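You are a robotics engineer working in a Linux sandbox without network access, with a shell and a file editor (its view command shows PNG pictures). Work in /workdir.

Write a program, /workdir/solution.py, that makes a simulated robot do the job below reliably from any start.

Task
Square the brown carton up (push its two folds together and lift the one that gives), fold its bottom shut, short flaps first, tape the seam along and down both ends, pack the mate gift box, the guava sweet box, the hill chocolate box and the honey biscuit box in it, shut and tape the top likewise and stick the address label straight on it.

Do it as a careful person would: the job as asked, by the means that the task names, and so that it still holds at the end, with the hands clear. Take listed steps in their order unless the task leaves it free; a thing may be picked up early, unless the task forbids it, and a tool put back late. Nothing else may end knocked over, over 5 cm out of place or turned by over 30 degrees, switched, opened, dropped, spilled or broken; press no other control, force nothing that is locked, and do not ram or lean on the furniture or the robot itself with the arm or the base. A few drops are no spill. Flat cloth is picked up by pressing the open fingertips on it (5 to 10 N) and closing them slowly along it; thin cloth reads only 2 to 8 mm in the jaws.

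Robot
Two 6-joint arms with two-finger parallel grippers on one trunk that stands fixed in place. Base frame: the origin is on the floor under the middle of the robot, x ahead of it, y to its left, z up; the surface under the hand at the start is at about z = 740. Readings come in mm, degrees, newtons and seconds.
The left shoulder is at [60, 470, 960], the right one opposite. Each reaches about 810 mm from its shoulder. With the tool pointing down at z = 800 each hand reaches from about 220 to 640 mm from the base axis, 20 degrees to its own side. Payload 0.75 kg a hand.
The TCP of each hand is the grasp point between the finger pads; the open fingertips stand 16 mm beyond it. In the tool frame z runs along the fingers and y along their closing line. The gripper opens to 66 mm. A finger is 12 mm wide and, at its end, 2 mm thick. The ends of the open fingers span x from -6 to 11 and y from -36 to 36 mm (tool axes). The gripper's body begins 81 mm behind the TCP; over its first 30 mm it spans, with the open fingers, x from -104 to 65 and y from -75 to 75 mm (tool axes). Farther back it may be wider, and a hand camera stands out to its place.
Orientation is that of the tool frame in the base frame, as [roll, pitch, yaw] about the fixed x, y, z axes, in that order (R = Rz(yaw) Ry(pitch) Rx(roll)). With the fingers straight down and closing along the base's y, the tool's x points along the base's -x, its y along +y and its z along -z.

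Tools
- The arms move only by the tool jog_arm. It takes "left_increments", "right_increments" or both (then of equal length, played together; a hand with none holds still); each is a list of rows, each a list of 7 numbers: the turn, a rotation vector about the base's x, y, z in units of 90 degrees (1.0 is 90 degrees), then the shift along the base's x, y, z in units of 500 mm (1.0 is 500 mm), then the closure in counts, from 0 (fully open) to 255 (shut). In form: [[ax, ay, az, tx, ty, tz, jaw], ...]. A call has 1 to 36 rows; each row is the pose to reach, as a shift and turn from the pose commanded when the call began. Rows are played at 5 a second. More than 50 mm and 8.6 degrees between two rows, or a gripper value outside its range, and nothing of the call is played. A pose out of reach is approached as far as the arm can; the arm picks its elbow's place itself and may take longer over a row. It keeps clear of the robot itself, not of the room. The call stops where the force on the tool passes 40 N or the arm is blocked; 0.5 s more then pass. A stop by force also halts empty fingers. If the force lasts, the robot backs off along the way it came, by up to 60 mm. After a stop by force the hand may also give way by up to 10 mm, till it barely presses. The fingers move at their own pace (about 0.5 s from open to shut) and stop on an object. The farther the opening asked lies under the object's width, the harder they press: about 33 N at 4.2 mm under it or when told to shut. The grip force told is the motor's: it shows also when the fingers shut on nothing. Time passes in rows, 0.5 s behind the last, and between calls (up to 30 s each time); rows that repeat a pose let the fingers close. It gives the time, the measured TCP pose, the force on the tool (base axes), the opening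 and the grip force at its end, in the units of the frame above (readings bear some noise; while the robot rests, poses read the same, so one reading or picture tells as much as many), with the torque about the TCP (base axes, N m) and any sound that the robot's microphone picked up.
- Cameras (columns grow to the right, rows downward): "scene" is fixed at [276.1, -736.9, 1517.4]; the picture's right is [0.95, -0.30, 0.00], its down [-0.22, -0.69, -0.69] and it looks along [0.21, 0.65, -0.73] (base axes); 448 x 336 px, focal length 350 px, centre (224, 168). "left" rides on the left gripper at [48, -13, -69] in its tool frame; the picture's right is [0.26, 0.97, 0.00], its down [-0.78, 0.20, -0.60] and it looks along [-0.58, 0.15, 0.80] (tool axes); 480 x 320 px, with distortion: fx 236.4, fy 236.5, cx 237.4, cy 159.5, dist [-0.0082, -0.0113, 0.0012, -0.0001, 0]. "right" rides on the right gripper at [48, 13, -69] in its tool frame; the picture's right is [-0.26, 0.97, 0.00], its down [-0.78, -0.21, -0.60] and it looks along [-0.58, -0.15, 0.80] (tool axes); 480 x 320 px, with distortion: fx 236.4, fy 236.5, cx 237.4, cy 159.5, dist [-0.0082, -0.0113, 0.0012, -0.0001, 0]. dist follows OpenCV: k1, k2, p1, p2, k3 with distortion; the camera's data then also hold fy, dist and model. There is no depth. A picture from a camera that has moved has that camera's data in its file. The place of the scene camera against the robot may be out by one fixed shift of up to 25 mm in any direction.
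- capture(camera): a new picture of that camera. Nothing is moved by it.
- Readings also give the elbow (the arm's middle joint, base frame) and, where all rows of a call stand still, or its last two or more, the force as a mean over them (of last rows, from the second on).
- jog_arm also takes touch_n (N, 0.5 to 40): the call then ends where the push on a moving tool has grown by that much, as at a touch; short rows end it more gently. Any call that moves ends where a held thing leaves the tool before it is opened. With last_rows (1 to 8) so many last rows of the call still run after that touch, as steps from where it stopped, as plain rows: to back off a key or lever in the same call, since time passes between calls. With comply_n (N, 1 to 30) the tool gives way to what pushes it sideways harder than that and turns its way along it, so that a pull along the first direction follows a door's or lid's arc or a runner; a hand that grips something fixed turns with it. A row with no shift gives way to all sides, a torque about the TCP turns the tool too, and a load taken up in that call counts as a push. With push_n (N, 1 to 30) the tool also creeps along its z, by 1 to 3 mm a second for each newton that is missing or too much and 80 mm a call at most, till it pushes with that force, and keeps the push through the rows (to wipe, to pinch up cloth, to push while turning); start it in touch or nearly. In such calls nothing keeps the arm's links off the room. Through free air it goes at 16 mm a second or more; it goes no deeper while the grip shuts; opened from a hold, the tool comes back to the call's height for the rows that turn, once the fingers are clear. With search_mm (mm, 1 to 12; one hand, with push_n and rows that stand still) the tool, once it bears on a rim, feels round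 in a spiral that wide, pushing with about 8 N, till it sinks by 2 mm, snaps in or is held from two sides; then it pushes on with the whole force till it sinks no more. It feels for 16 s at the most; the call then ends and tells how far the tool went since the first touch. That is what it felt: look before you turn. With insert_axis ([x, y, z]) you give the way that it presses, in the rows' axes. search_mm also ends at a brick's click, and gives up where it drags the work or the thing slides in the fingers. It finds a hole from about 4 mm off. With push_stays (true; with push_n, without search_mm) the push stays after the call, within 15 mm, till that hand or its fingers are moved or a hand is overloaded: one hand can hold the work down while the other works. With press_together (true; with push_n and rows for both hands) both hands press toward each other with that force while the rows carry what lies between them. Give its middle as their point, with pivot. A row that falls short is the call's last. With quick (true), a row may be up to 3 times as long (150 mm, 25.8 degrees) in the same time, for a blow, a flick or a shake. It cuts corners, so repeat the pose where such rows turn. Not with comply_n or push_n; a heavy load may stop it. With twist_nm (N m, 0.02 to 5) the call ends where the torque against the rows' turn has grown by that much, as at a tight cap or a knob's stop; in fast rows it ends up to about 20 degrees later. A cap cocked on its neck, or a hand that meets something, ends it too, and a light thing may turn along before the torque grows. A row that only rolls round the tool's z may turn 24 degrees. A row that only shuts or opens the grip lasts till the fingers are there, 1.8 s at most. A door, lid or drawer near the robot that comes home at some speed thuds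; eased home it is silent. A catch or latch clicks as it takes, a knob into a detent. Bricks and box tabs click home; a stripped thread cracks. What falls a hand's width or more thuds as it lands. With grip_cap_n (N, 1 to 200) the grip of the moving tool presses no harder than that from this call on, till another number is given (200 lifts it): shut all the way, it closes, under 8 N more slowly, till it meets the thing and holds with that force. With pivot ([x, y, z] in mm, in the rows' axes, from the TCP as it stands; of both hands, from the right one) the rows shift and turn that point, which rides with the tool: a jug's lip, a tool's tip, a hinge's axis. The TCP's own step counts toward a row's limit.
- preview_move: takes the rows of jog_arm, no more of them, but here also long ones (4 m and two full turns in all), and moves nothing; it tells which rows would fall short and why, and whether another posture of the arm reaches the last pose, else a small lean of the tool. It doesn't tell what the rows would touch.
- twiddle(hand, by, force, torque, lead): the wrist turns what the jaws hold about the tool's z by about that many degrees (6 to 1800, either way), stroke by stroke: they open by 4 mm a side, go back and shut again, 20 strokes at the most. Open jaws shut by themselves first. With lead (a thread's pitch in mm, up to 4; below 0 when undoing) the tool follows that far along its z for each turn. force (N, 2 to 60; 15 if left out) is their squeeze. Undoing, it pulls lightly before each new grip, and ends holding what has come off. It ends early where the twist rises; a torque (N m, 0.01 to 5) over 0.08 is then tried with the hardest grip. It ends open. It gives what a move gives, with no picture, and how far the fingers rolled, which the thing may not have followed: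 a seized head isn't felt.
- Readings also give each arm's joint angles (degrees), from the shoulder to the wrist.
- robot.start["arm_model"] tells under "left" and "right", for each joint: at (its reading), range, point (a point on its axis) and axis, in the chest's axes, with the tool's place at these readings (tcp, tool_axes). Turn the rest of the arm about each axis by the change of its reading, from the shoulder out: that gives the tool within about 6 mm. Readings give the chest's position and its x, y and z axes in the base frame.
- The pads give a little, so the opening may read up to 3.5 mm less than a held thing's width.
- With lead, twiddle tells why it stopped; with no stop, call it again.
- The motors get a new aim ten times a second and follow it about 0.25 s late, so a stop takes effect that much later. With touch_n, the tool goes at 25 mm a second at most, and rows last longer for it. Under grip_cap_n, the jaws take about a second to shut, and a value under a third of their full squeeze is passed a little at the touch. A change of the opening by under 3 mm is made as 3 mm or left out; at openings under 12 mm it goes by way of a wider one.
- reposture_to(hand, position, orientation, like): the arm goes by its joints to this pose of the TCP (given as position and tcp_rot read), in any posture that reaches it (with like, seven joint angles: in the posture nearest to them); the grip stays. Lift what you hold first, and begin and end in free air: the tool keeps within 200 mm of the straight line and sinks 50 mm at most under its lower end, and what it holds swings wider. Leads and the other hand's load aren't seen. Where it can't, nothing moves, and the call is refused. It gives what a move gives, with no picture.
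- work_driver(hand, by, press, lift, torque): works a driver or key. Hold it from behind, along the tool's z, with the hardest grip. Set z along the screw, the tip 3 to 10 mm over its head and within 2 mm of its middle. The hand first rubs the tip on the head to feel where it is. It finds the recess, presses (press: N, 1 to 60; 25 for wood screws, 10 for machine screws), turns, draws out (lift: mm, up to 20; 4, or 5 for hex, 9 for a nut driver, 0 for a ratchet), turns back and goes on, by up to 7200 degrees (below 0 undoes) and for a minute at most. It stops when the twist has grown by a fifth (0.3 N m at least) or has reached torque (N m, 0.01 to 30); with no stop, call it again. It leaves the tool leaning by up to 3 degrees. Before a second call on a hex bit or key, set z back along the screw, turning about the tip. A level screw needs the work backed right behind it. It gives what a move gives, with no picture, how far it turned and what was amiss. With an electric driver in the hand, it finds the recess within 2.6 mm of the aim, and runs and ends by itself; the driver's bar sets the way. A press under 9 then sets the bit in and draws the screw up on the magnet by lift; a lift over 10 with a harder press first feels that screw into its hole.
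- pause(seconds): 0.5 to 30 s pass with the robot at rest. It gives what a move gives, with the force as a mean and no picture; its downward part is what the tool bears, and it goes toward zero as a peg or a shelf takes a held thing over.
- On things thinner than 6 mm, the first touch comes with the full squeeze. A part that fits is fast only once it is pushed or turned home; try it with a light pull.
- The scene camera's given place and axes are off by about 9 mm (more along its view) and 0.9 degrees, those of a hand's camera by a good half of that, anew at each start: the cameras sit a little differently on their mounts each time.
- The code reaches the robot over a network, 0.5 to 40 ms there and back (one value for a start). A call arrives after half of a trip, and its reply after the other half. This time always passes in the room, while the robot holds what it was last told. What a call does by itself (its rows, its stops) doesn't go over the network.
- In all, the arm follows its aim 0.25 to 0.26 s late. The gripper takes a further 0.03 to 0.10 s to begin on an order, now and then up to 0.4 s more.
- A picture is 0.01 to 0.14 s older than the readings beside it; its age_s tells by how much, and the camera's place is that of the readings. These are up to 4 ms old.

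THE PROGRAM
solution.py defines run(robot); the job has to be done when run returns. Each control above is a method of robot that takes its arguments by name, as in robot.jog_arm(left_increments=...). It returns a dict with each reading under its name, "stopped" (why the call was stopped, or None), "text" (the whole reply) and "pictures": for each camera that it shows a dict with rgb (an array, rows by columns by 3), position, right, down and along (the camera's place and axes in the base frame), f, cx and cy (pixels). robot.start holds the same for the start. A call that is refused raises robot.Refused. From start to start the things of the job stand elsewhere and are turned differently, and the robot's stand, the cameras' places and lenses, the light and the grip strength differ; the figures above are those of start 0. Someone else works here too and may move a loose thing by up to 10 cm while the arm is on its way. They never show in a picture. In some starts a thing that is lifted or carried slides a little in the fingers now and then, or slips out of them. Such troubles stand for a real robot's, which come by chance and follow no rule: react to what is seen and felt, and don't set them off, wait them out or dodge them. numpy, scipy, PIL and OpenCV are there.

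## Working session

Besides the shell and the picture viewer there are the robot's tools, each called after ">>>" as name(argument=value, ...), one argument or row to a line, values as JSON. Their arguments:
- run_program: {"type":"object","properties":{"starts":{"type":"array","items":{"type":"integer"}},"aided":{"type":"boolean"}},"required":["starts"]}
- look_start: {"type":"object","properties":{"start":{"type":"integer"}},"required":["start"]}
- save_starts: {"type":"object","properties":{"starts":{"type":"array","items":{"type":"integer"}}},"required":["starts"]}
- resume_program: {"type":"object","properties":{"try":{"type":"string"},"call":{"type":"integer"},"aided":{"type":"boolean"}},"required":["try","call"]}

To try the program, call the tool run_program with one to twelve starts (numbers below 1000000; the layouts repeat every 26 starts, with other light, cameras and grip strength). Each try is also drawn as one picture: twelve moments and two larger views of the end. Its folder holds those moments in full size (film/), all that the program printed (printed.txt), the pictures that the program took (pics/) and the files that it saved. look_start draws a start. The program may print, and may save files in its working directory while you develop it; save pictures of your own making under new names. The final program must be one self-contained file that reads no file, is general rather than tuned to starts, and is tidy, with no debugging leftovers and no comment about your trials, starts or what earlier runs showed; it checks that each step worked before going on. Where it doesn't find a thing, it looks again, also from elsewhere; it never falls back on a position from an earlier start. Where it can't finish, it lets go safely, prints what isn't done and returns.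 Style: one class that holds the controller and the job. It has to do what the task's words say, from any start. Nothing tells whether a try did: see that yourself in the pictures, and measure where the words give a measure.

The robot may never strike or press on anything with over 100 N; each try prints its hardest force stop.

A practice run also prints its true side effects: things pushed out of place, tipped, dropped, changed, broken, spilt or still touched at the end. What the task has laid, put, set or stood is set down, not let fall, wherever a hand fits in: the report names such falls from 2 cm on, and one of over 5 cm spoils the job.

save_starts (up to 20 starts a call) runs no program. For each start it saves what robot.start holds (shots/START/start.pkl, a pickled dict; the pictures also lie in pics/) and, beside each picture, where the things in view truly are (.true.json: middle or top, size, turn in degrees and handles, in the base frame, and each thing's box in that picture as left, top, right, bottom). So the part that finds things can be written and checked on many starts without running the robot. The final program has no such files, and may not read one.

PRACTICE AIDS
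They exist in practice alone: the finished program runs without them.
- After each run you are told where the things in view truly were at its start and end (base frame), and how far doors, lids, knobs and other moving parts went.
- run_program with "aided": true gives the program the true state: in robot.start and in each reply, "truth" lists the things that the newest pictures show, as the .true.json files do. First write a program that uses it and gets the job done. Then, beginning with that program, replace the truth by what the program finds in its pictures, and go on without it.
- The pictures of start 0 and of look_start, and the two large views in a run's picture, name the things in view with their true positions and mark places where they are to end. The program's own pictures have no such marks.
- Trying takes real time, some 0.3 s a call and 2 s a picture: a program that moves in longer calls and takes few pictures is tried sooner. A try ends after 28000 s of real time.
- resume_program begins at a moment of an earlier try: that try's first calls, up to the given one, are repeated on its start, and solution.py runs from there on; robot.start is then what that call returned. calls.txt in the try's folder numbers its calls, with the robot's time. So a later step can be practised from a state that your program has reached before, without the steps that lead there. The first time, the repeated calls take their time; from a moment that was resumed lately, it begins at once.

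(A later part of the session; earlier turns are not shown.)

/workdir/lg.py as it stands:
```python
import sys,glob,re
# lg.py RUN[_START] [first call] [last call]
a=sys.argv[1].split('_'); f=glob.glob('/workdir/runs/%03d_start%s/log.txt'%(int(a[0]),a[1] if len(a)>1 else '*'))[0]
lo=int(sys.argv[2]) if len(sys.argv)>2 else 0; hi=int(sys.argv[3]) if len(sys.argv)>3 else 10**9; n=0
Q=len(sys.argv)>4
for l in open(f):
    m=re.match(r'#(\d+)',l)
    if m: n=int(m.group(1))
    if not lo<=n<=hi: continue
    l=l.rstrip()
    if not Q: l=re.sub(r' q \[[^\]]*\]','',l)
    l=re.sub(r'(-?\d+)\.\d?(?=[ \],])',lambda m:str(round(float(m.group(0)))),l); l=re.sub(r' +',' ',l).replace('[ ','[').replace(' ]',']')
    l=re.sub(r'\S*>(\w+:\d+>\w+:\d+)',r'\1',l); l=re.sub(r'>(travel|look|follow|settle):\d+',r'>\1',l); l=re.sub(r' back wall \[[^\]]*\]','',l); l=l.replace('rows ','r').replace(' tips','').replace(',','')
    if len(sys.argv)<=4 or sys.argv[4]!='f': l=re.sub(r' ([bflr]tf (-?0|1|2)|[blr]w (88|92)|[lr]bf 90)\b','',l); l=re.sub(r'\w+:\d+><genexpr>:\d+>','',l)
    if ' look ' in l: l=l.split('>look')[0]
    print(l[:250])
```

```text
== step 12 stick the label on: call 367, sim 588, wall 1935
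== end: call 393, sim 628, wall 2055 {'jog_arm': 1935, 'capture': 80, 'reposture_to': 13}

start 39: the program ran to its end; ended at 217 s after 132 calls; force stops 0; side effects: parcel gun is still touched; parcel back bottom is still touched; picture: runs/101_start39/film.png
truly, at the start (base frame, mm): brown carton middle [417.0, -67.0, 742.0], turned -90.0 degrees; mate gift box middle [360.0, 134.0, 760.0], turned 50.0 degrees; brown carton inside top [372.0, -67.0, 828.0], turned -90.0 degrees; hill chocolate box middle [490.0, 172.0, 753.0], turned -16.0 degrees; honey biscuit box middle [434.0, 314.0, 760.0], turned -30.0 degrees; address label middle [613.0, 115.0, 815.0], turned -76.0 degrees; brown carton left bottom flap middle [327.0, -31.0, 749.0], turned to 0.0 degrees (shut 90.0, open 0.0); brown carton front bottom flap middle [323.0, -66.0, 742.0], turned to 0.0 degrees (shut 90.0, open 0.0); brown carton left wall middle [417.0, -32.0, 749.0], turned to 2.0 degrees (shut 90.0, open 0.0); brown carton back bottom flap middle [322.0, -236.0, 752.0], turned to 0.0 degrees (shut 90.0, open 0.0); brown carton back wall middle [416.0, -237.0, 752.0], turned to 178.0 degrees (shut 90.0, open 0.0); brown carton left top flap middle [507.0, -32.0, 749.0], turned to 0.0 degrees (shut 90.0, open 0.0); brown carton front top flap middle [510.0, -67.0, 742.0], turned to 0.0 degrees (shut 90.0, open 0.0); brown carton right bottom flap middle [325.0, -271.0, 745.0], turned to -0.0 degrees (shut 90.0, open 0.0); brown carton right wall middle [415.0, -272.0, 745.0], turned to 2.0 degrees (shut 90.0, open 0.0); brown carton back top flap middle [509.0, -237.0, 752.0], turned to 0.0 degrees (shut 90.0, open 0.0)
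truly, at the end (base frame, mm): brown carton middle [391.0, 59.0, 881.0], turned 160.0 degrees; mate gift box middle [543.0, 286.0, 760.0], turned 75.0 degrees; brown carton inside top [361.0, -24.0, 924.0], turned 160.0 degrees; guava sweet box middle [309.0, 264.0, 757.0], turned -138.0 degrees; hill chocolate box middle [490.0, 172.0, 753.0], turned -16.0 degrees; honey biscuit box middle [434.0, 314.0, 760.0], turned -30.0 degrees; address label middle [613.0, 115.0, 815.0], turned -76.0 degrees; brown carton back bottom flap middle [333.0, -107.0, 970.0], turned to 0.6 degrees (shut 90.0, open 0.0); brown carton right bottom flap middle [288.0, 2.0, 927.0], turned to 87.7 degrees (shut 90.0, open 0.0); red tape gun middle [539.0, -164.0, 1100.0], turned 0.0 degrees; brown carton back wall middle [334.0, -105.0, 876.0], turned to 89.6 degrees (shut 90.0, open 0.0); brown carton front bottom flap middle [379.0, 25.0, 959.0], turned to 50.6 degrees (shut 90.0, open 0.0); brown carton left bottom flap middle [436.0, -51.0, 928.0], turned to 87.0 degrees (shut 90.0, open 0.0); brown carton back top flap middle [335.0, -102.0, 783.0], turned to 0.1 degrees (shut 90.0, open 0.0); brown carton left wall middle [477.0, -64.0, 879.0], turned to 90.4 degrees (shut 90.0, open 0.0); brown carton left top flap middle [478.0, -62.0, 789.0], turned to -0.0 degrees (shut 90.0, open 0.0)
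truly, parts that move: brown carton left bottom flap turns from 90 (shut) to 0 (open) degrees: 0 at the start, 0 to 99.5 on the way, 87 at the end; brown carton front bottom flap turns from 90 (shut) to 0 (open) degrees: 0 at the start, -3.8 to 90.3 on the way, 50.6 at the end; brown carton left wall turns from 90 (shut) to 0 (open) degrees: 2 at the start, 2 to 135 on the way, 90.4 at the end; brown carton back bottom flap turns from 90 (shut) to 0 (open) degrees: 0 at the start, -34 to 84 on the way, 0.6 at the end; brown carton back wall turns from 90 (shut) to 0 (open) degrees: 178 at the start, 45 to 178 on the way, 89.6 at the end; brown carton left top flap turns from 90 (shut) to 0 (open) degrees: 0 at the start, 0 to 0 on the way, -0 at the end; brown carton front top flap turns from 90 (shut) to 0 (open) degrees: 0 at the start, -0.1 to 1.4 on the way, 1.1 at the end; brown carton right bottom flap turns from 90 (shut) to 0 (open) degrees: -0 at the start, -0 to 108 on the way, 87.7 at the end
== step 0 find the things: call 0, sim 0, wall 0
== step 1 make room: call 15, sim 11, wall 40
== step 2 square the carton up: call 24, sim 26, wall 77
== step 3 stand it up: call 56, sim 71, wall 234
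== step 4 fold the short bottom flaps: call 68, sim 93, wall 312
== step 5 fold the long bottom flaps: call 81, sim 108, wall 373
== step 6 tape the bottom: call 90, sim 133, wall 469
FAILED at call 131 elf.fold_long_flaps), (f'tape the {side}', lambda: self.tape(tab))]
                                                                                        ~~~~~~~~~^^^^^
  File "/workdir/devrun.py", line 59, in tape
    try: super().tape(tab)
         ~~~~~~~~~~~~^^^^^
  File "/workdir/job.py", line 1601, in tape
    taped = any(self.lay_tape(tab) and self.tape_seen() for _ in range(3))
  File "/workdir/job.py", line 1601, in <genexpr>
    taped = any(self.lay_tape(tab) and self.tape_seen() for _ in range(3))
                ~~~~~~~~~~~~~^^^^^
  File "/workdir/job.py", line 1572, in lay_tape
    raise RuntimeError('the long flaps do not go down')
RuntimeError: the long flaps do not go down

start 40: the program ran to its end; ended at 174 s after 121 calls; force stops 2, the hardest at 44 N; side effects: none; picture: runs/101_start40/film.png
truly, at the start (base frame, mm): mate gift box middle [337.0, 62.0, 760.0], turned -10.0 degrees; brown carton inside top [404.0, -139.0, 828.0], turned -115.0 degrees; guava sweet box middle [323.0, 180.0, 757.0], turned 4.0 degrees; hill chocolate box middle [464.0, 93.0, 753.0], turned -25.0 degrees; honey biscuit box middle [505.0, 211.0, 760.0], turned 21.0 degrees; address label middle [621.0, 104.0, 815.0], turned -74.0 degrees; brown carton left bottom flap middle [377.0, -88.0, 749.0], turned to 0.0 degrees (shut 90.0, open 0.0); brown carton front bottom flap middle [359.0, -119.0, 742.0], turned to 0.0 degrees (shut 90.0, open 0.0); brown carton left wall middle [459.0, -126.0, 749.0], turned to 2.0 degrees (shut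 90.0, open 0.0); brown carton back bottom flap middle [288.0, -273.0, 752.0], turned to 0.0 degrees (shut 90.0, open 0.0); brown carton back wall middle [373.0, -312.0, 752.0], turned to 178.0 degrees (shut 90.0, open 0.0); brown carton left top flap middle [540.0, -164.0, 749.0], turned to 0.0 degrees (shut 90.0, open 0.0); brown carton front top flap middle [529.0, -197.0, 742.0], turned to 0.0 degrees (shut 90.0, open 0.0); brown carton back top flap middle [458.0, -351.0, 752.0], turned to 0.0 degrees (shut 90.0, open 0.0); green perch middle [415.0, 920.0, 761.0], turned 0.0 degrees; green perch middle [415.0, 990.0, 761.0], turned 0.0 degrees
truly, at the end (base frame, mm): brown carton middle [446.0, 0.0, 876.0], turned 164.0 degrees; mate gift box middle [340.0, 344.0, 760.0], turned -89.0 degrees; brown carton inside top [422.0, -83.0, 921.0], turned 164.0 degrees; guava sweet box middle [387.0, 225.0, 757.0], turned 4.0 degrees; hill chocolate box middle [280.0, 201.0, 753.0], turned -74.0 degrees; honey biscuit box middle [505.0, 211.0, 760.0], turned 21.0 degrees; address label middle [621.0, 104.0, 815.0], turned -74.0 degrees; brown carton back bottom flap middle [397.0, -165.0, 970.0], turned to 1.5 degrees (shut 90.0, open 0.0); brown carton front bottom flap middle [446.0, -1.0, 970.0], turned to 1.1 degrees (shut 90.0, open 0.0); brown carton back wall middle [397.0, -166.0, 876.0], turned to 90.5 degrees (shut 90.0, open 0.0); brown carton right bottom flap middle [341.0, -60.0, 943.0], turned to 62.6 degrees (shut 90.0, open 0.0); brown carton left bottom flap middle [506.0, -107.0, 950.0], turned to 52.2 degrees (shut 90.0, open 0.0); brown carton right wall middle [304.0, -50.0, 876.0], turned to 89.5 degrees (shut 90.0, open 0.0); brown carton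 back top flap middle [396.0, -171.0, 783.0], turned to -6.3 degrees (shut 90.0, open 0.0); brown carton left wall middle [539.0, -116.0, 876.0], turned to 89.5 degrees (shut 90.0, open 0.0); brown carton front top flap middle [446.0, -1.0, 783.0], turned to 1.7 degrees (shut 90.0, open 0.0)
truly, parts that move: brown carton left bottom flap turns from 90 (shut) to 0 (open) degrees: 0 at the start, 0 to 97.6 on the way, 52.2 at the end; brown carton front bottom flap turns from 90 (shut) to 0 (open) degrees: 0 at the start, -7.1 to 6.9 on the way, 1.1 at the end; brown carton left wall turns from 90 (shut) to 0 (open) degrees: 2 at the start, 2 to 135 on the way, 89.5 at the end; brown carton back bottom flap turns from 90 (shut) to 0 (open) degrees: 0 at the start, -6 to 4.2 on the way, 1.5 at the end; brown carton back wall turns from 90 (shut) to 0 (open) degrees: 178 at the start, 45 to 178 on the way, 90.5 at the end; brown carton left top flap turns from 90 (shut) to 0 (open) degrees: 0 at the start, 0 to 2.2 on the way, 1.2 at the end; brown carton front top flap turns from 90 (shut) to 0 (open) degrees: 0 at the start, -18.5 to 6.6 on the way, 1.7 at the end; brown carton back top flap turns from 90 (shut) to 0 (open) degrees: 0 at the start, -6.3 to 7.8 on the way, -6.3 at the end
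== step 0 find the things: call 0, sim 0, wall 0
== step 1 make room: call 15, sim 12, wall 42
== step 2 square the carton up: call 46, sim 56, wall 159
== step 3 stand it up: call 88, sim 115, wall 367
== step 4 fold the short bottom flaps: call 98, sim 136, wall 433
== step 5 fold the long bottom flaps: call 111, sim 152, wall 497
FAILED at call 120 Traceback (most recent call last):
  File "/workdir/devrun.py", line 87, in main
    check(k); link.more={1:'box',2:'box',8:'box',12:'address'}.get(k); say('== step %d %s: call %d, sim %.0f, wall %.0f'%(k,steps[k][0],link.n,j.now['time_s'],time.time()-t0)); steps[k][1]()
                                                                                                                                                                                 ~~~~~~~~~~~^^
  File "/workdir/job.py", line 1348, in fold_long_flaps
    raise RuntimeError('the long flaps do not fold')
RuntimeError: the long flaps do not fold

start 41: the program ran to its end; ended at 327 s after 208 calls; force stops 0; side effects: none; picture: runs/101_start41/film.png
truly, at the start (base frame, mm): brown carton middle [417.0, -163.0, 742.0], turned -95.0 degrees; mate gift box middle [382.0, 14.0, 760.0], turned -8.0 degrees; brown carton inside top [373.0, -159.0, 828.0], turned -95.0 degrees; guava sweet box middle [551.0, 219.0, 757.0], turned -10.0 degrees; hill chocolate box middle [514.0, 15.0, 753.0], turned 5.0 degrees; honey biscuit box middle [433.0, 121.0, 760.0], turned -19.0 degrees; address label middle [630.0, 72.0, 815.0], turned -95.0 degrees; brown carton left bottom flap middle [330.0, -120.0, 749.0], turned to 0.0 degrees (shut 90.0, open 0.0); brown carton front bottom flap middle [324.0, -155.0, 742.0], turned to 0.0 degrees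 (shut 90.0, open 0.0); brown carton left wall middle [420.0, -128.0, 749.0], turned to 2.0 degrees (shut 90.0, open 0.0); brown carton back bottom flap middle [310.0, -324.0, 752.0], turned to 0.0 degrees (shut 90.0, open 0.0); brown carton left top flap middle [510.0, -135.0, 749.0], turned to 0.0 degrees (shut 90.0, open 0.0); brown carton back wall middle [403.0, -332.0, 752.0], turned to 178.0 degrees (shut 90.0, open 0.0); brown carton front top flap middle [511.0, -170.0, 742.0], turned to 0.0 degrees (shut 90.0, open 0.0); brown carton back top flap middle [497.0, -340.0, 752.0], turned to 0.0 degrees (shut 90.0, open 0.0)
truly, at the end (base frame, mm): brown carton middle [349.0, 34.0, 876.0], turned 164.0 degrees; mate gift box middle [342.0, 286.0, 760.0], turned -90.0 degrees; brown carton inside top [325.0, -49.0, 921.0], turned 164.0 degrees; guava sweet box middle [551.0, 219.0, 757.0], turned -10.0 degrees; hill chocolate box middle [432.0, 182.0, 753.0], turned -91.0 degrees; honey biscuit box middle [327.0, 151.0, 760.0], turned -90.0 degrees; address label middle [630.0, 72.0, 815.0], turned -95.0 degrees; brown carton front bottom flap middle [337.0, -8.0, 927.0], turned to 90.3 degrees (shut 90.0, open 0.0); brown carton right bottom flap middle [246.0, -28.0, 923.0], turned to 90.0 degrees (shut 90.0, open 0.0); brown carton back bottom flap middle [306.0, -90.0, 927.0], turned to 90.0 degrees (shut 90.0, open 0.0); brown carton back wall middle [294.0, -131.0, 876.0], turned to 92.3 degrees (shut 90.0, open 0.0); brown carton left bottom flap middle [398.0, -69.0, 923.0], turned to 90.0 degrees (shut 90.0, open 0.0); brown carton right wall middle [205.0, -15.0, 876.0], turned to 87.7 degrees (shut 90.0, open 0.0); brown carton left wall middle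 [439.0, -83.0, 876.0], turned to 87.7 degrees (shut 90.0, open 0.0); brown carton front top flap middle [349.0, 33.0, 783.0], turned to 0.6 degrees (shut 90.0, open 0.0); brown carton back top flap middle [295.0, -130.0, 783.0], turned to 1.0 degrees (shut 90.0, open 0.0)
truly, parts that move: brown carton left bottom flap turns from 90 (shut) to 0 (open) degrees: 0 at the start, -0.7 to 102.5 on the way, 90 at the end; brown carton front bottom flap turns from 90 (shut) to 0 (open) degrees: 0 at the start, -4.9 to 90.3 on the way, 90.3 at the end; brown carton left wall turns from 90 (shut) to 0 (open) degrees: 2 at the start, 2 to 135 on the way, 87.7 at the end; brown carton back bottom flap turns from 90 (shut) to 0 (open) degrees: 0 at the start, -4.5 to 90.2 on the way, 90 at the end; brown carton left top flap turns from 90 (shut) to 0 (open) degrees: 0 at the start, 0 to 4.7 on the way, 1.1 at the end; brown carton back wall turns from 90 (shut) to 0 (open) degrees: 178 at the start, 45 to 178 on the way, 92.3 at the end; brown carton front top flap turns from 90 (shut) to 0 (open) degrees: 0 at the start, -2.6 to 1.7 on the way, 0.6 at the end; brown carton back top flap turns from 90 (shut) to 0 (open) degrees: 0 at the start, -1.9 to 7.1 on the way, 1 at the end
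== step 0 find the things: call 0, sim 0, wall 0
== step 1 make room: call 15, sim 10, wall 42
== step 2 square the carton up: call 45, sim 54, wall 165
== step 3 stand it up: call 81, sim 102, wall 334
== step 4 fold the short bottom flaps: call 93, sim 124, wall 411
== step 5 fold the long bottom flaps: call 106, sim 141, wall 475
== step 6 tape the bottom: call 115, sim 166, wall 574
FAILED at call 207                                                                                                                                                                   ~~~~~~~~~~~^^
  File "/workdir/job.py", line 1767, in <lambda>
    (f'fold the long {side} flaps', self.fold_long_flaps), (f'tape the {side}', lambda: self.tape(tab))]
                                                                                        ~~~~~~~~~^^^^^
  File "/workdir/devrun.py", line 59, in tape
    try: super().tape(tab)
         ~~~~~~~~~~~~^^^^^
  File "/workdir/job.py", line 1605, in tape
    raise RuntimeError('the tape does not lie all along the seam')
RuntimeError: the tape does not lie all along the seam

start 43: the program ran to its end; ended at 531 s after 331 calls; force stops 1, the hardest at 40 N; side effects: none; picture: runs/101_start43/film.png
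truly, at the start (base frame, mm): brown carton middle [370.0, -215.0, 742.0], turned -90.0 degrees; mate gift box middle [280.0, -25.0, 760.0], turned 0.0 degrees; brown carton inside top [325.0, -215.0, 828.0], turned -90.0 degrees; guava sweet box middle [278.0, 112.0, 757.0], turned -129.0 degrees; hill chocolate box middle [422.0, 80.0, 753.0], turned 162.0 degrees; honey biscuit box middle [446.0, 164.0, 760.0], turned 9.0 degrees; address label middle [540.0, 30.0, 815.0], turned -90.0 degrees; brown carton back wall middle [370.0, -385.0, 752.0], turned to 178.0 degrees (shut 90.0, open 0.0); brown carton back top flap middle [464.0, -385.0, 752.0], turned to 0.0 degrees (shut 90.0, open 0.0); brown carton back bottom flap middle [276.0, -385.0, 752.0], turned to 0.0 degrees (shut 90.0, open 0.0); brown carton left wall middle [370.0, -180.0, 749.0], turned to 2.0 degrees (shut 90.0, open 0.0); label feeder middle [566.0, 30.0, 777.0], turned -90.0 degrees; brown carton front top flap middle [464.0, -215.0, 742.0], turned to 0.0 degrees (shut 90.0, open 0.0); brown carton left top flap middle [460.0, -180.0, 749.0], turned to 0.0 degrees (shut 90.0, open 0.0); brown carton front bottom flap middle [276.0, -215.0, 742.0], turned to 0.0 degrees (shut 90.0, open 0.0); brown carton left bottom flap middle [280.0, -180.0, 749.0], turned to 0.0 degrees (shut 90.0, open 0.0)
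truly, at the end (base frame, mm): brown carton middle [440.0, -22.0, 792.0], turned -23.0 degrees; address label middle [425.0, -53.0, 845.0], turned -114.0 degrees; brown carton back top flap middle [395.0, -145.0, 843.0], turned to 90.2 degrees (shut 90.0, open 0.0); brown carton back wall middle [378.0, -185.0, 792.0], turned to 92.2 degrees (shut 90.0, open 0.0); brown carton right top flap middle [481.0, -135.0, 839.0], turned to 90.0 degrees (shut 90.0, open 0.0); brown carton left top flap middle [337.0, -71.0, 839.0], turned to 89.9 degrees (shut 90.0, open 0.0); brown carton front top flap middle [423.0, -62.0, 843.0], turned to 90.2 degrees (shut 90.0, open 0.0); brown carton left wall middle [297.0, -56.0, 792.0], turned to 87.8 degrees (shut 90.0, open 0.0); brown carton right wall middle [521.0, -151.0, 792.0], turned to 87.8 degrees (shut 90.0, open 0.0); label feeder middle [542.0, 41.0, 777.0], turned -96.0 degrees
truly, parts that move: brown carton back wall turns from 90 (shut) to 0 (open) degrees: 178 at the start, 45 to 178 on the way, 92.2 at the end; brown carton back top flap turns from 90 (shut) to 0 (open) degrees: 0 at the start, -1.3 to 90.3 on the way, 90.2 at the end; brown carton back bottom flap turns from 90 (shut) to 0 (open) degrees: 0 at the start, -4.2 to 90.1 on the way, 90 at the end; brown carton left wall turns from 90 (shut) to 0 (open) degrees: 2 at the start, 2 to 135 on the way, 87.8 at the end; brown carton front top flap turns from 90 (shut) to 0 (open) degrees: 0 at the start, 0 to 90.3 on the way, 90.2 at the end; brown carton left top flap turns from 90 (shut) to 0 (open) degrees: 0 at the start, -1.2 to 100.5 on the way, 89.9 at the end; brown carton front bottom flap turns from 90 (shut) to 0 (open) degrees: 0 at the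 start, -4.6 to 90.2 on the way, 90 at the end; brown carton left bottom flap turns from 90 (shut) to 0 (open) degrees: 0 at the start, -0.8 to 99.2 on the way, 89.7 at the end
== step 0 find the things: call 0, sim 0, wall 0
== step 1 make room: call 15, sim 10, wall 43
== step 2 square the carton up: call 43, sim 52, wall 160
== step 3 stand it up: call 66, sim 85, wall 308
== step 4 fold the short bottom flaps: call 78, sim 106, wall 381
== step 5 fold the long bottom flaps: call 91, sim 121, wall 438
== step 6 tape the bottom: call 100, sim 146, wall 529
== step 7 turn it over: call 142, sim 234, wall 854
== step 8 pack the boxes: call 174, sim 274, wall 1025
== step 9 fold the short top flaps: call 228, sim 347, wall 1241
== step 10 fold the long top flaps: call 241, sim 362, wall 1302
== step 11 tape the top: call 250, sim 388, wall 1405
== step 12 stick the label on: call 293, sim 475, wall 1703
== end: call 331, sim 531, wall 1858 {'jog_arm': 1757, 'capture': 60, 'reposture_to': 21}

start 44: the program ran to its end; ended at 528 s after 326 calls; force stops 0; side effects: none; picture: runs/101_start44/film.png
truly, at the start (base frame, mm): brown carton middle [370.0, -165.0, 742.0], turned -90.0 degrees; mate gift box middle [280.0, 25.0, 760.0], turned 0.0 degrees; brown carton inside top [325.0, -165.0, 828.0], turned -90.0 degrees; guava sweet box middle [318.0, 157.0, 757.0], turned 76.0 degrees; hill chocolate box middle [415.0, 25.0, 753.0], turned 0.0 degrees; honey biscuit box middle [438.0, 138.0, 760.0], turned -57.0 degrees; address label middle [540.0, 80.0, 815.0], turned -90.0 degrees; brown carton left wall middle [370.0, -130.0, 749.0], turned to 2.0 degrees (shut 90.0, open 0.0); brown carton left top flap middle [460.0, -130.0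, 749.0], turned to 0.0 degrees (shut 90.0, open 0.0); brown carton front top flap middle [464.0, -165.0, 742.0], turned to 0.0 degrees (shut 90.0, open 0.0); brown carton left bottom flap middle [280.0, -130.0, 749.0], turned to 0.0 degrees (shut 90.0, open 0.0); brown carton front bottom flap middle [276.0, -165.0, 742.0], turned to 0.0 degrees (shut 90.0, open 0.0); brown carton back wall middle [370.0, -335.0, 752.0], turned to 178.0 degrees (shut 90.0, open 0.0); brown carton back top flap middle [464.0, -335.0, 752.0], turned to 0.0 degrees (shut 90.0, open 0.0); brown carton back bottom flap middle [276.0, -335.0, 752.0], turned to 0.0 degrees (shut 90.0, open 0.0); label feeder middle [566.0, 80.0, 777.0], turned -90.0 degrees
truly, at the end (base frame, mm): brown carton middle [445.0, -11.0, 792.0], turned -22.0 degrees; address label middle [434.0, -47.0, 845.0], turned -113.0 degrees; brown carton back top flap middle [402.0, -134.0, 843.0], turned to 90.1 degrees (shut 90.0, open 0.0); brown carton back wall middle [386.0, -174.0, 792.0], turned to 92.2 degrees (shut 90.0, open 0.0); brown carton left top flap middle [343.0, -62.0, 839.0], turned to 90.0 degrees (shut 90.0, open 0.0); brown carton front top flap middle [429.0, -51.0, 843.0], turned to 90.3 degrees (shut 90.0, open 0.0); brown carton right top flap middle [488.0, -124.0, 839.0], turned to 90.0 degrees (shut 90.0, open 0.0); brown carton left wall middle [303.0, -47.0, 792.0], turned to 87.8 degrees (shut 90.0, open 0.0); brown carton right wall middle [529.0, -139.0, 792.0], turned to 87.8 degrees (shut 90.0, open 0.0); label feeder middle [566.0, 80.0, 777.0], turned -90.0 degrees; red tape gun middle [398.0, -612.0, 769.0], turned 6.0 degrees
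truly, parts that move: brown carton left wall turns from 90 (shut) to 0 (open) degrees: 2 at the start, 2 to 135 on the way, 87.8 at the end; brown carton left top flap turns from 90 (shut) to 0 (open) degrees: 0 at the start, 0 to 101.2 on the way, 90 at the end; brown carton front top flap turns from 90 (shut) to 0 (open) degrees: 0 at the start, -0.1 to 90.3 on the way, 90.3 at the end; brown carton left bottom flap turns from 90 (shut) to 0 (open) degrees: 0 at the start, -2 to 106.8 on the way, 89.7 at the end; brown carton front bottom flap turns from 90 (shut) to 0 (open) degrees: 0 at the start, -4.1 to 90.3 on the way, 90 at the end; brown carton back wall turns from 90 (shut) to 0 (open) degrees: 178 at the start, 45 to 178 on the way, 92.2 at the end; brown carton back top flap turns from 90 (shut) to 0 (open) degrees: 0 at the start, -0.2 to 90.2 on the way, 90.1 at the end; brown carton back bottom flap turns from 90 (shut) to 0 (open) degrees: 0 at the start, -3.6 to 90.1 on the way, 90 at the end
== step 0 find the things: call 0, sim 0, wall 0
== step 1 make room: call 15, sim 10, wall 44
== step 2 square the carton up: call 43, sim 50, wall 153
== step 3 stand it up: call 76, sim 96, wall 330
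== step 4 fold the short bottom flaps: call 88, sim 117, wall 404
== step 5 fold the long bottom flaps: call 101, sim 132, wall 459
== step 6 tape the bottom: call 111, sim 158, wall 557
== step 7 turn it over: call 154, sim 246, wall 906
== step 8 pack the boxes: call 186, sim 287, wall 1069
== step 9 fold the short top flaps: call 234, sim 359, wall 1279
== step 10 fold the long top flaps: call 247, sim 375, wall 1338
== step 11 tape the top: call 257, sim 401, wall 1442
== step 12 stick the label on: call 301, sim 490, wall 1750
== end: call 326, sim 528, wall 1861 {'jog_arm': 1767, 'capture': 64, 'reposture_to': 10}

start 46: the program ran to its end; ended at 594 s after 352 calls; force stops 0; side effects: none; picture: runs/101_start46/film.png
truly, at the start (base frame, mm): brown carton middle [426.0, -142.0, 742.0], turned -112.0 degrees; mate gift box middle [349.0, 78.0, 760.0], turned 10.0 degrees; brown carton inside top [385.0, -126.0, 828.0], turned -112.0 degrees; guava sweet box middle [326.0, 238.0, 757.0], turned -137.0 degrees; hill chocolate box middle [516.0, 47.0, 753.0], turned 19.0 degrees; honey biscuit box middle [458.0, 236.0, 760.0], turned -9.0 degrees; address label middle [629.0, 136.0, 815.0], turned -98.0 degrees; brown carton front bottom flap middle [339.0, -107.0, 742.0], turned to 0.0 degrees (shut 90.0, open 0.0); brown carton left bottom flap middle [356.0, -76.0, 749.0], turned to 0.0 degrees (shut 90.0, open 0.0); brown carton back bottom flap middle [276.0, -265.0, 752.0], turned to 0.0 degrees (shut 90.0, open 0.0); brown carton left wall middle [439.0, -110.0, 749.0], turned to 2.0 degrees (shut 90.0, open 0.0); brown carton back wall middle [363.0, -300.0, 752.0], turned to 178.0 degrees (shut 90.0, open 0.0); brown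 carton left top flap middle [523.0, -143.0, 749.0], turned to 0.0 degrees (shut 90.0, open 0.0); brown carton front top flap middle [513.0, -177.0, 742.0], turned to 0.0 degrees (shut 90.0, open 0.0); brown carton back top flap middle [450.0, -335.0, 752.0], turned to 0.0 degrees (shut 90.0, open 0.0); label feeder middle [655.0, 132.0, 777.0], turned -98.0 degrees
truly, at the end (base frame, mm): brown carton middle [411.0, -3.0, 792.0], turned -19.0 degrees; address label middle [399.0, -40.0, 846.0], turned -109.0 degrees; brown carton back top flap middle [375.0, -128.0, 844.0], turned to 88.5 degrees (shut 90.0, open 0.0); brown carton back wall middle [361.0, -169.0, 792.0], turned to 92.2 degrees (shut 90.0, open 0.0); brown carton front top flap middle [397.0, -44.0, 843.0], turned to 90.1 degrees (shut 90.0, open 0.0); brown carton left top flap middle [312.0, -59.0, 839.0], turned to 89.9 degrees (shut 90.0, open 0.0); brown carton right top flap middle [460.0, -113.0, 839.0], turned to 89.9 degrees (shut 90.0, open 0.0); brown carton left wall middle [271.0, -47.0, 792.0], turned to 87.8 degrees (shut 90.0, open 0.0); red tape gun middle [468.0, -504.0, 769.0], turned 7.0 degrees; brown carton right wall middle [502.0, -125.0, 792.0], turned to 87.8 degrees (shut 90.0, open 0.0)
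truly, parts that move: brown carton front bottom flap turns from 90 (shut) to 0 (open) degrees: 0 at the start, -3 to 90.3 on the way, 90 at the end; brown carton left bottom flap turns from 90 (shut) to 0 (open) degrees: 0 at the start, 0 to 99.9 on the way, 89.7 at the end; brown carton back bottom flap turns from 90 (shut) to 0 (open) degrees: 0 at the start, -3 to 90 on the way, 90 at the end; brown carton left wall turns from 90 (shut) to 0 (open) degrees: 2 at the start, 2 to 135 on the way, 87.8 at the end; brown carton back wall turns from 90 (shut) to 0 (open) degrees: 178 at the start, 45 to 178 on the way, 92.2 at the end; brown carton left top flap turns from 90 (shut) to 0 (open) degrees: 0 at the start, -1 to 101.4 on the way, 89.9 at the end; brown carton front top flap turns from 90 (shut) to 0 (open) degrees: 0 at the start, -0.1 to 90.3 on the way, 90.1 at the end; brown carton back top flap turns from 90 (shut) to 0 (open) degrees: 0 at the start, -2 to 88.5 on the way, 88.5 at the end
== step 0 find the things: call 0, sim 0, wall 0
== step 1 make room: call 15, sim 10, wall 42
== step 2 square the carton up: call 34, sim 40, wall 135
== step 3 stand it up: call 69, sim 88, wall 326
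== step 4 fold the short bottom flaps: call 80, sim 110, wall 405
== step 5 fold the long bottom flaps: call 93, sim 126, wall 471
== step 6 tape the bottom: call 103, sim 151, wall 570
== step 7 turn it over: call 159, sim 258, wall 986
== step 8 pack the boxes: call 191, sim 299, wall 1168
== step 9 fold the short top flaps: call 238, sim 368, wall 1376
== step 10 fold the long top flaps: call 251, sim 384, wall 1444
== step 11 tape the top: call 261, sim 410, wall 1545
== step 12 stick the label on: call 327, sim 553, wall 2050
== end: call 352, sim 594, wall 2192 {'jog_arm': 2096, 'capture': 60, 'reposture_to': 14}

start 47: the program ran to its end; ended at 340 s after 217 calls; force stops 0; side effects: none; picture: runs/101_start47/film.png
truly, at the start (base frame, mm): brown carton middle [349.0, -123.0, 742.0], turned -89.0 degrees; mate gift box middle [322.0, 70.0, 760.0], turned -12.0 degrees; brown carton inside top [304.0, -123.0, 828.0], turned -89.0 degrees; guava sweet box middle [327.0, 191.0, 757.0], turned 104.0 degrees; hill chocolate box middle [450.0, 109.0, 753.0], turned -105.0 degrees; honey biscuit box middle [475.0, 276.0, 760.0], turned -139.0 degrees; address label middle [623.0, 36.0, 815.0], turned -91.0 degrees; brown carton back wall middle [351.0, -293.0, 752.0], turned to 178.0 degrees (shut 90.0, open 0.0); brown carton left wall middle [348.0, -88.0, 749.0], turned to 2.0 degrees (shut 90.0, open 0.0); brown carton front top flap middle [443.0, -121.0, 742.0], turned to 0.0 degrees (shut 90.0, open 0.0); brown carton back top flap middle [445.0, -291.0, 752.0], turned to 0.0 degrees (shut 90.0, open 0.0); brown carton left top flap middle [438.0, -86.0, 749.0], turned to 0.0 degrees (shut 90.0, open 0.0); brown carton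 front bottom flap middle [255.0, -124.0, 742.0], turned to 0.0 degrees (shut 90.0, open 0.0); brown carton back bottom flap middle [258.0, -294.0, 752.0], turned to 0.0 degrees (shut 90.0, open 0.0); brown carton right wall middle [352.0, -328.0, 745.0], turned to 2.0 degrees (shut 90.0, open 0.0); brown carton left bottom flap middle [258.0, -89.0, 749.0], turned to 0.0 degrees (shut 90.0, open 0.0)
truly, at the end (base frame, mm): brown carton middle [330.0, 8.0, 876.0], turned 174.0 degrees; guava sweet box middle [312.0, 174.0, 757.0], turned 89.0 degrees; hill chocolate box middle [475.0, 142.0, 753.0], turned -15.0 degrees; honey biscuit box middle [475.0, 276.0, 760.0], turned -139.0 degrees; address label middle [623.0, 36.0, 815.0], turned -91.0 degrees; brown carton back bottom flap middle [307.0, -164.0, 970.0], turned to 0.1 degrees (shut 90.0, open 0.0); brown carton front bottom flap middle [327.0, -26.0, 954.0], turned to 51.7 degrees (shut 90.0, open 0.0); brown carton back wall middle [307.0, -164.0, 876.0], turned to 92.2 degrees (shut 90.0, open 0.0); brown carton left bottom flap middle [397.0, -84.0, 924.0], turned to 88.9 degrees (shut 90.0, open 0.0); brown carton right bottom flap middle [240.0, -72.0, 926.0], turned to 85.7 degrees (shut 90.0, open 0.0); brown carton left wall middle [440.0, -90.0, 876.0], turned to 87.8 degrees (shut 90.0, open 0.0); brown carton right wall middle [198.0, -66.0, 876.0], turned to 87.8 degrees (shut 90.0, open 0.0); brown carton back top flap middle [307.0, -164.0, 783.0], turned to 0.8 degrees (shut 90.0, open 0.0); brown carton front top flap middle [330.0, 7.0, 783.0], turned to 0.9 degrees (shut 90.0, open 0.0); red tape gun middle [508.0, -483.0, 769.0], turned 19.0 degrees; brown carton left top flap middle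 [440.0, -90.0, 787.0], turned to 0.0 degrees (shut 90.0, open 0.0)
truly, parts that move: brown carton back wall turns from 90 (shut) to 0 (open) degrees: 178 at the start, 45 to 178 on the way, 92.2 at the end; brown carton left wall turns from 90 (shut) to 0 (open) degrees: 2 at the start, 2 to 135 on the way, 87.8 at the end; brown carton front top flap turns from 90 (shut) to 0 (open) degrees: 0 at the start, 0 to 1.5 on the way, 0.9 at the end; brown carton back top flap turns from 90 (shut) to 0 (open) degrees: 0 at the start, -0.8 to 8 on the way, 0.8 at the end; brown carton left top flap turns from 90 (shut) to 0 (open) degrees: 0 at the start, 0 to 0 on the way, 0 at the end; brown carton front bottom flap turns from 90 (shut) to 0 (open) degrees: 0 at the start, -4.4 to 90.3 on the way, 51.7 at the end; brown carton back bottom flap turns from 90 (shut) to 0 (open) degrees: 0 at the start, -43.6 to 84 on the way, 0.1 at the end; brown carton right wall turns from 90 (shut) to 0 (open) degrees: 2 at the start, 2 to 135 on the way, 87.8 at the end
== step 0 find the things: call 0, sim 0, wall 0
== step 1 make room: call 15, sim 10, wall 45
== step 2 square the carton up: call 44, sim 50, wall 168
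== step 3 stand it up: call 89, sim 110, wall 389
== step 4 fold the short bottom flaps: call 100, sim 131, wall 464
== step 5 fold the long bottom flaps: call 113, sim 147, wall 532
== step 6 tape the bottom: call 123, sim 173, wall 632
FAILED at call 216 ong_flaps), (f'tape the {side}', lambda: self.tape(tab))]
                                                                                        ~~~~~~~~~^^^^^
  File "/workdir/devrun.py", line 62, in tape
    m,a,b=self.frame(); self.travel({RIGHT:[watching(RIGHT,m-215*a-190*b+130*Z,m-90*a-20*Z)]}); self.peek('right'); os.rename('p%03d.png'%self.robot.n,'far%d.png'%tab); self.travel({RIGHT:[self.resting(RIGHT)]})
                        ~~~~~~~~~~~^^^^^^^^^^^^^^^^^^^^^^^^^^^^^^^^^^^^^^^^^^^^^^^^^^^^^^^^^^^
  File "/workdir/job.py", line 509, in travel
    raise RuntimeError(f'the {hand} hand does not reach {pose[0].round()}')
RuntimeError: the right hand does not reach [ 507. -210. 1011.]
```

```bash
cd /workdir; cat > tq.sh <<'E'
# tq.sh RUN first last : short taping log
python3 lg.py $1 $2 $3 | grep -v "see_boxes\|^ M \| look " | sed -E 's/ ?T( front \[[^]]*\] -?[0-9]+ 90)?//; s/ t[0-9]+ / /; s/<lambda>:[0-9]+>//; s/>roll:[0-9]+//; s/ w 2[1-3](\.[0-9])?//; s/ read .*//; s/ sd \[[^]]*\]//; s/ r[0-9]+ \|/ |/; s/stopped in row/stop/; s/ [lr][bt]f (89|90)//g' | awk '/^#/{if(l)print l; l=substr($0,1,130); next}{l=l" ;"$0}END{print l}' | cut -c1-${4:-230}
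E
sh tq.sh 101_27 138 178
```

```text
#138 take_gun:1449>move_gun:1417 | r [284 -655 757] lag [1 0 -1] F [-3 3 2] w 66.0 ; bbf 46 fbf 46
#139 take_gun:1449>move_gun:1418 | r [284 -654 836] lag [1 -1 0] F [-1 2 -4] w 66.0 ; bbf 46 fbf 46
#140 see_gun:1385>travel | r [347 -653 896] lag [1 -2 0] F [5 -2 -2] w 66.0 ; bbf 46 fbf 46 ; fit see_gun:1386>seek_gun:812 [393 -639 0] -> [390 -639 0] agree 0.86
#142 take_gun:1450>lift_gun:1425 | r [346 -656 799] lag [2 -1 -1] F [0 -1 2] w 56.0 ; bbf 46 fbf 46
#143 take_gun:1450>lift_gun:1427 | r [346 -655 756] lag [2 -2 0] F [-1 3 4] w 56.0 ; bbf 46 fbf 46
#144 take_gun:1450>lift_gun:1429 | r [346 -656 756] lag [1 0 0] F [-2 2 2] ; bbf 46 fbf 46
#145 take_gun:1450>lift_gun:1430 | r [343 -653 920] lag [4 -3 6] F [1 0 -9] ; bbf 46 fbf 46
#146 take_gun:1450>lift_gun:1431 | r [343 -653 919] lag [5 -3 6] F [0 0 -9] ; bbf 46 fbf 46
#147 bring_gun:1467>travel | r [503 -142 1152] lag [2 -2 9] F [-7 -5 -10] | l [248 -17 1075] lag [4 1 -1] F [-1 6 -3] w 66.0 ; bbf 46 fbf 46 roller [-159 -8 34] tilt 75 skew [1 1] ; fit lay_tape:1568>sight_gun:1505 [365 -90 64] ->
#149 lay_tape:1569>travel | l [305 -63 1004] lag [4 0 0] F [-1 -1 1] w 66.0 ; bbf 46 fbf 46 roller [-160 -9 34] tilt 75 skew [2 1]
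#150 lay_tape:1570 | l [307 -68 933] lag [2 4 -18] F [-1 -1 12] w 64.8 ; bbf 88 fbf 89 roller [-160 -9 34] tilt 75 skew [2 1]
#151 start_tape:1525 | r [548 -161 1095] lag [1 2 9] F [-12 -5 -9] ; bbf 89 fbf 90 roller [-158 -8 -20] tilt 91 skew [1 1]
#152 start_tape:1529 | r [559 -166 1058] lag [0 2 7] F [1 1 0] ; bbf 89 fbf 90 roller [-156 -8 -52] tilt 95 skew [1 1]
#153 start_tape:1530 | r [531 -150 1051] lag [-16 18 10] F [17 2 -3] ; bbf 90 fbf 90 roller [-137 -5 -64] tilt 92 skew [2 1]
#154 start_tape:1531 | r [530 -151 1078] lag [-15 19 9] F [-5 -8 -9] w 24 ['heard: rip'] ; bbf 90 fbf 90 roller [-135 -6 -37] tilt 92 skew [2 1]
#155 roll_along:1539 | r [388 -86 1118] lag [-2 0 -2] F [5 4 4] w 24 ['heard: rip rip rip'] ; bbf 90 fbf 90 roller [-91 -5 13] tilt 57 skew [1 0]
#156 lay_tape:1574>roll_along:1541 | l [248 -18 1073] lag [4 0 1] F [0 7 -3] w 66.0 ; bbf 90 fbf 90 roller [-89 -6 12] tilt 58 skew [1 0] ; fit roll_along:1542>sight_gun:1505 [365 -90 65] -> [369 -89 65] agree 0.75 ; fit roll_alon
#158 lay_tape:1574>roll_along:1543 | l [374 -16 964] lag [2 -2 0] F [-6 6 -1] w 56.0 ; bbf 90 fbf 90 roller [-90 -5 13] tilt 57 skew [1 0]
#159 lay_tape:1574>roll_along:1544 | l [377 -22 937] lag [0 4 -22] F [2 -2 14] w 56.0 ; bbf 90 fbf 90 roller [-89 -4 13] tilt 57 skew [1 0]
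#160 roll_along:1545 | r [151 36 1053] lag [1 0 2] F [2 -7 -2] w 24 ['heard: rip rip rip'] ; bbf 90 fbf 90 roller [96 11 14] tilt 25 skew [0 0]
#161 roll_along:1548 | r [139 42 1048] lag [0 0 2] F [3 -8 -1] w 24.0 ; bbf 90 fbf 90 roller [106 10 12] tilt 24 skew [0 0]
#162 roll_along:1548 | r [133 45 1048] lag [-1 0 2] F [3 -9 -2] w 24.0 ; bbf 90 fbf 90 roller [113 13 13] tilt 23 skew [0 0]
#163 roll_along:1548 | r [121 49 1047] lag [4 -1 3] F [2 -8 -2] w 24 ['heard: snap rip'] ; bbf 90 fbf 90 roller [128 10 8] tilt 25 skew [0 1]
#164 roll_along:1548 | r [118 51 1042] lag [1 0 8] F [3 -9 -6] ; bbf 90 fbf 90 roller [152 2 -22] tilt 34 skew [2 2]
#165 end_tape:1555 | r [120 46 989] lag [15 -3 6] F [-5 3 0] w 24 ['heard: rip'] ; bbf 90 fbf 90 roller [135 5 -63] tilt 29 skew [0 1]
#166 lay_tape:1574 | r [177 24 1057] lag [3 -1 10] F [0 0 -8] ; bbf 90 fbf 90 roller [163 3 -55] tilt 62 skew [1 2]
#167 lay_tape:1574 | r [205 11 1065] lag [3 -1 12] F [-1 1 -8] ['heard: snap'] ; bbf 90 fbf 90 roller [163 4 -53] tilt 72 skew [1 2]
#168 end_tape:1558 | r [108 -52 1167] lag [3 -4 6] F [-2 8 0] ; bbf 90 fbf 90 roller [202 -90 54] tilt 64 skew [0 1]
#169 lay_tape:1575 | l [375 -17 980] lag [2 -1 0] F [0 -1 -3] w 56.0 ; bbf 90 fbf 90 roller [200 -92 54] tilt 64 skew [0 1]
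#170 tape_seen:1588>travel | l [262 76 1068] lag [1 0 -1] F [4 -6 2] w 66.0 ; bbf 90 fbf 90 roller [200 -92 54] tilt 64 skew [0 1] ; fit tape_seen:1590 [365 -90 65] -> [378 -98 65] agree 0.64 ; taped 0.85 171 ; taped 0.60 171
#172 bring_gun:1467>travel | r [505 -141 1152] lag [0 -1 9] F [-9 -6 -9] | l [245 -20 1076] lag [6 2 -2] F [-1 8 -2] w 66.0 ; bbf 90 fbf 90 roller [-143 -10 31] tilt 81 skew [1 2] ; fit lay_tape:1568>sight_gun:1505 [365 -90 65] ->
#174 lay_tape:1569>travel | l [305 -63 1004] lag [4 0 0] F [-1 0 2] w 66.0 ; bbf 90 fbf 90 roller [-142 -8 32] tilt 82 skew [1 1]
#175 lay_tape:1570 | l [306 -68 932] lag [3 4 -17] F [-1 0 12] w 65.8 ; bbf 90 fbf 90 roller [-140 -6 32] tilt 82 skew [1 1]
#176 start_tape:1525 | r [550 -157 1096] lag [0 1 8] F [-11 -4 -9] ; bbf 90 btf 3 fbf 90 roller [-150 -4 -21] tilt 93 skew [0 1]
#177 start_tape:1529 | r [559 -161 1057] lag [1 1 8] F [-3 0 -2] ; bbf 90 btf 3 fbf 90 roller [-144 -4 -54] tilt 98 skew [0 1]
#178 start_tape:1530 | r [534 -150 1051] lag [-17 20 9] F [16 2 -2] ; bbf 90 btf 3 fbf 90 roller [-137 -5 -68] tilt 91 skew [2 2]
```

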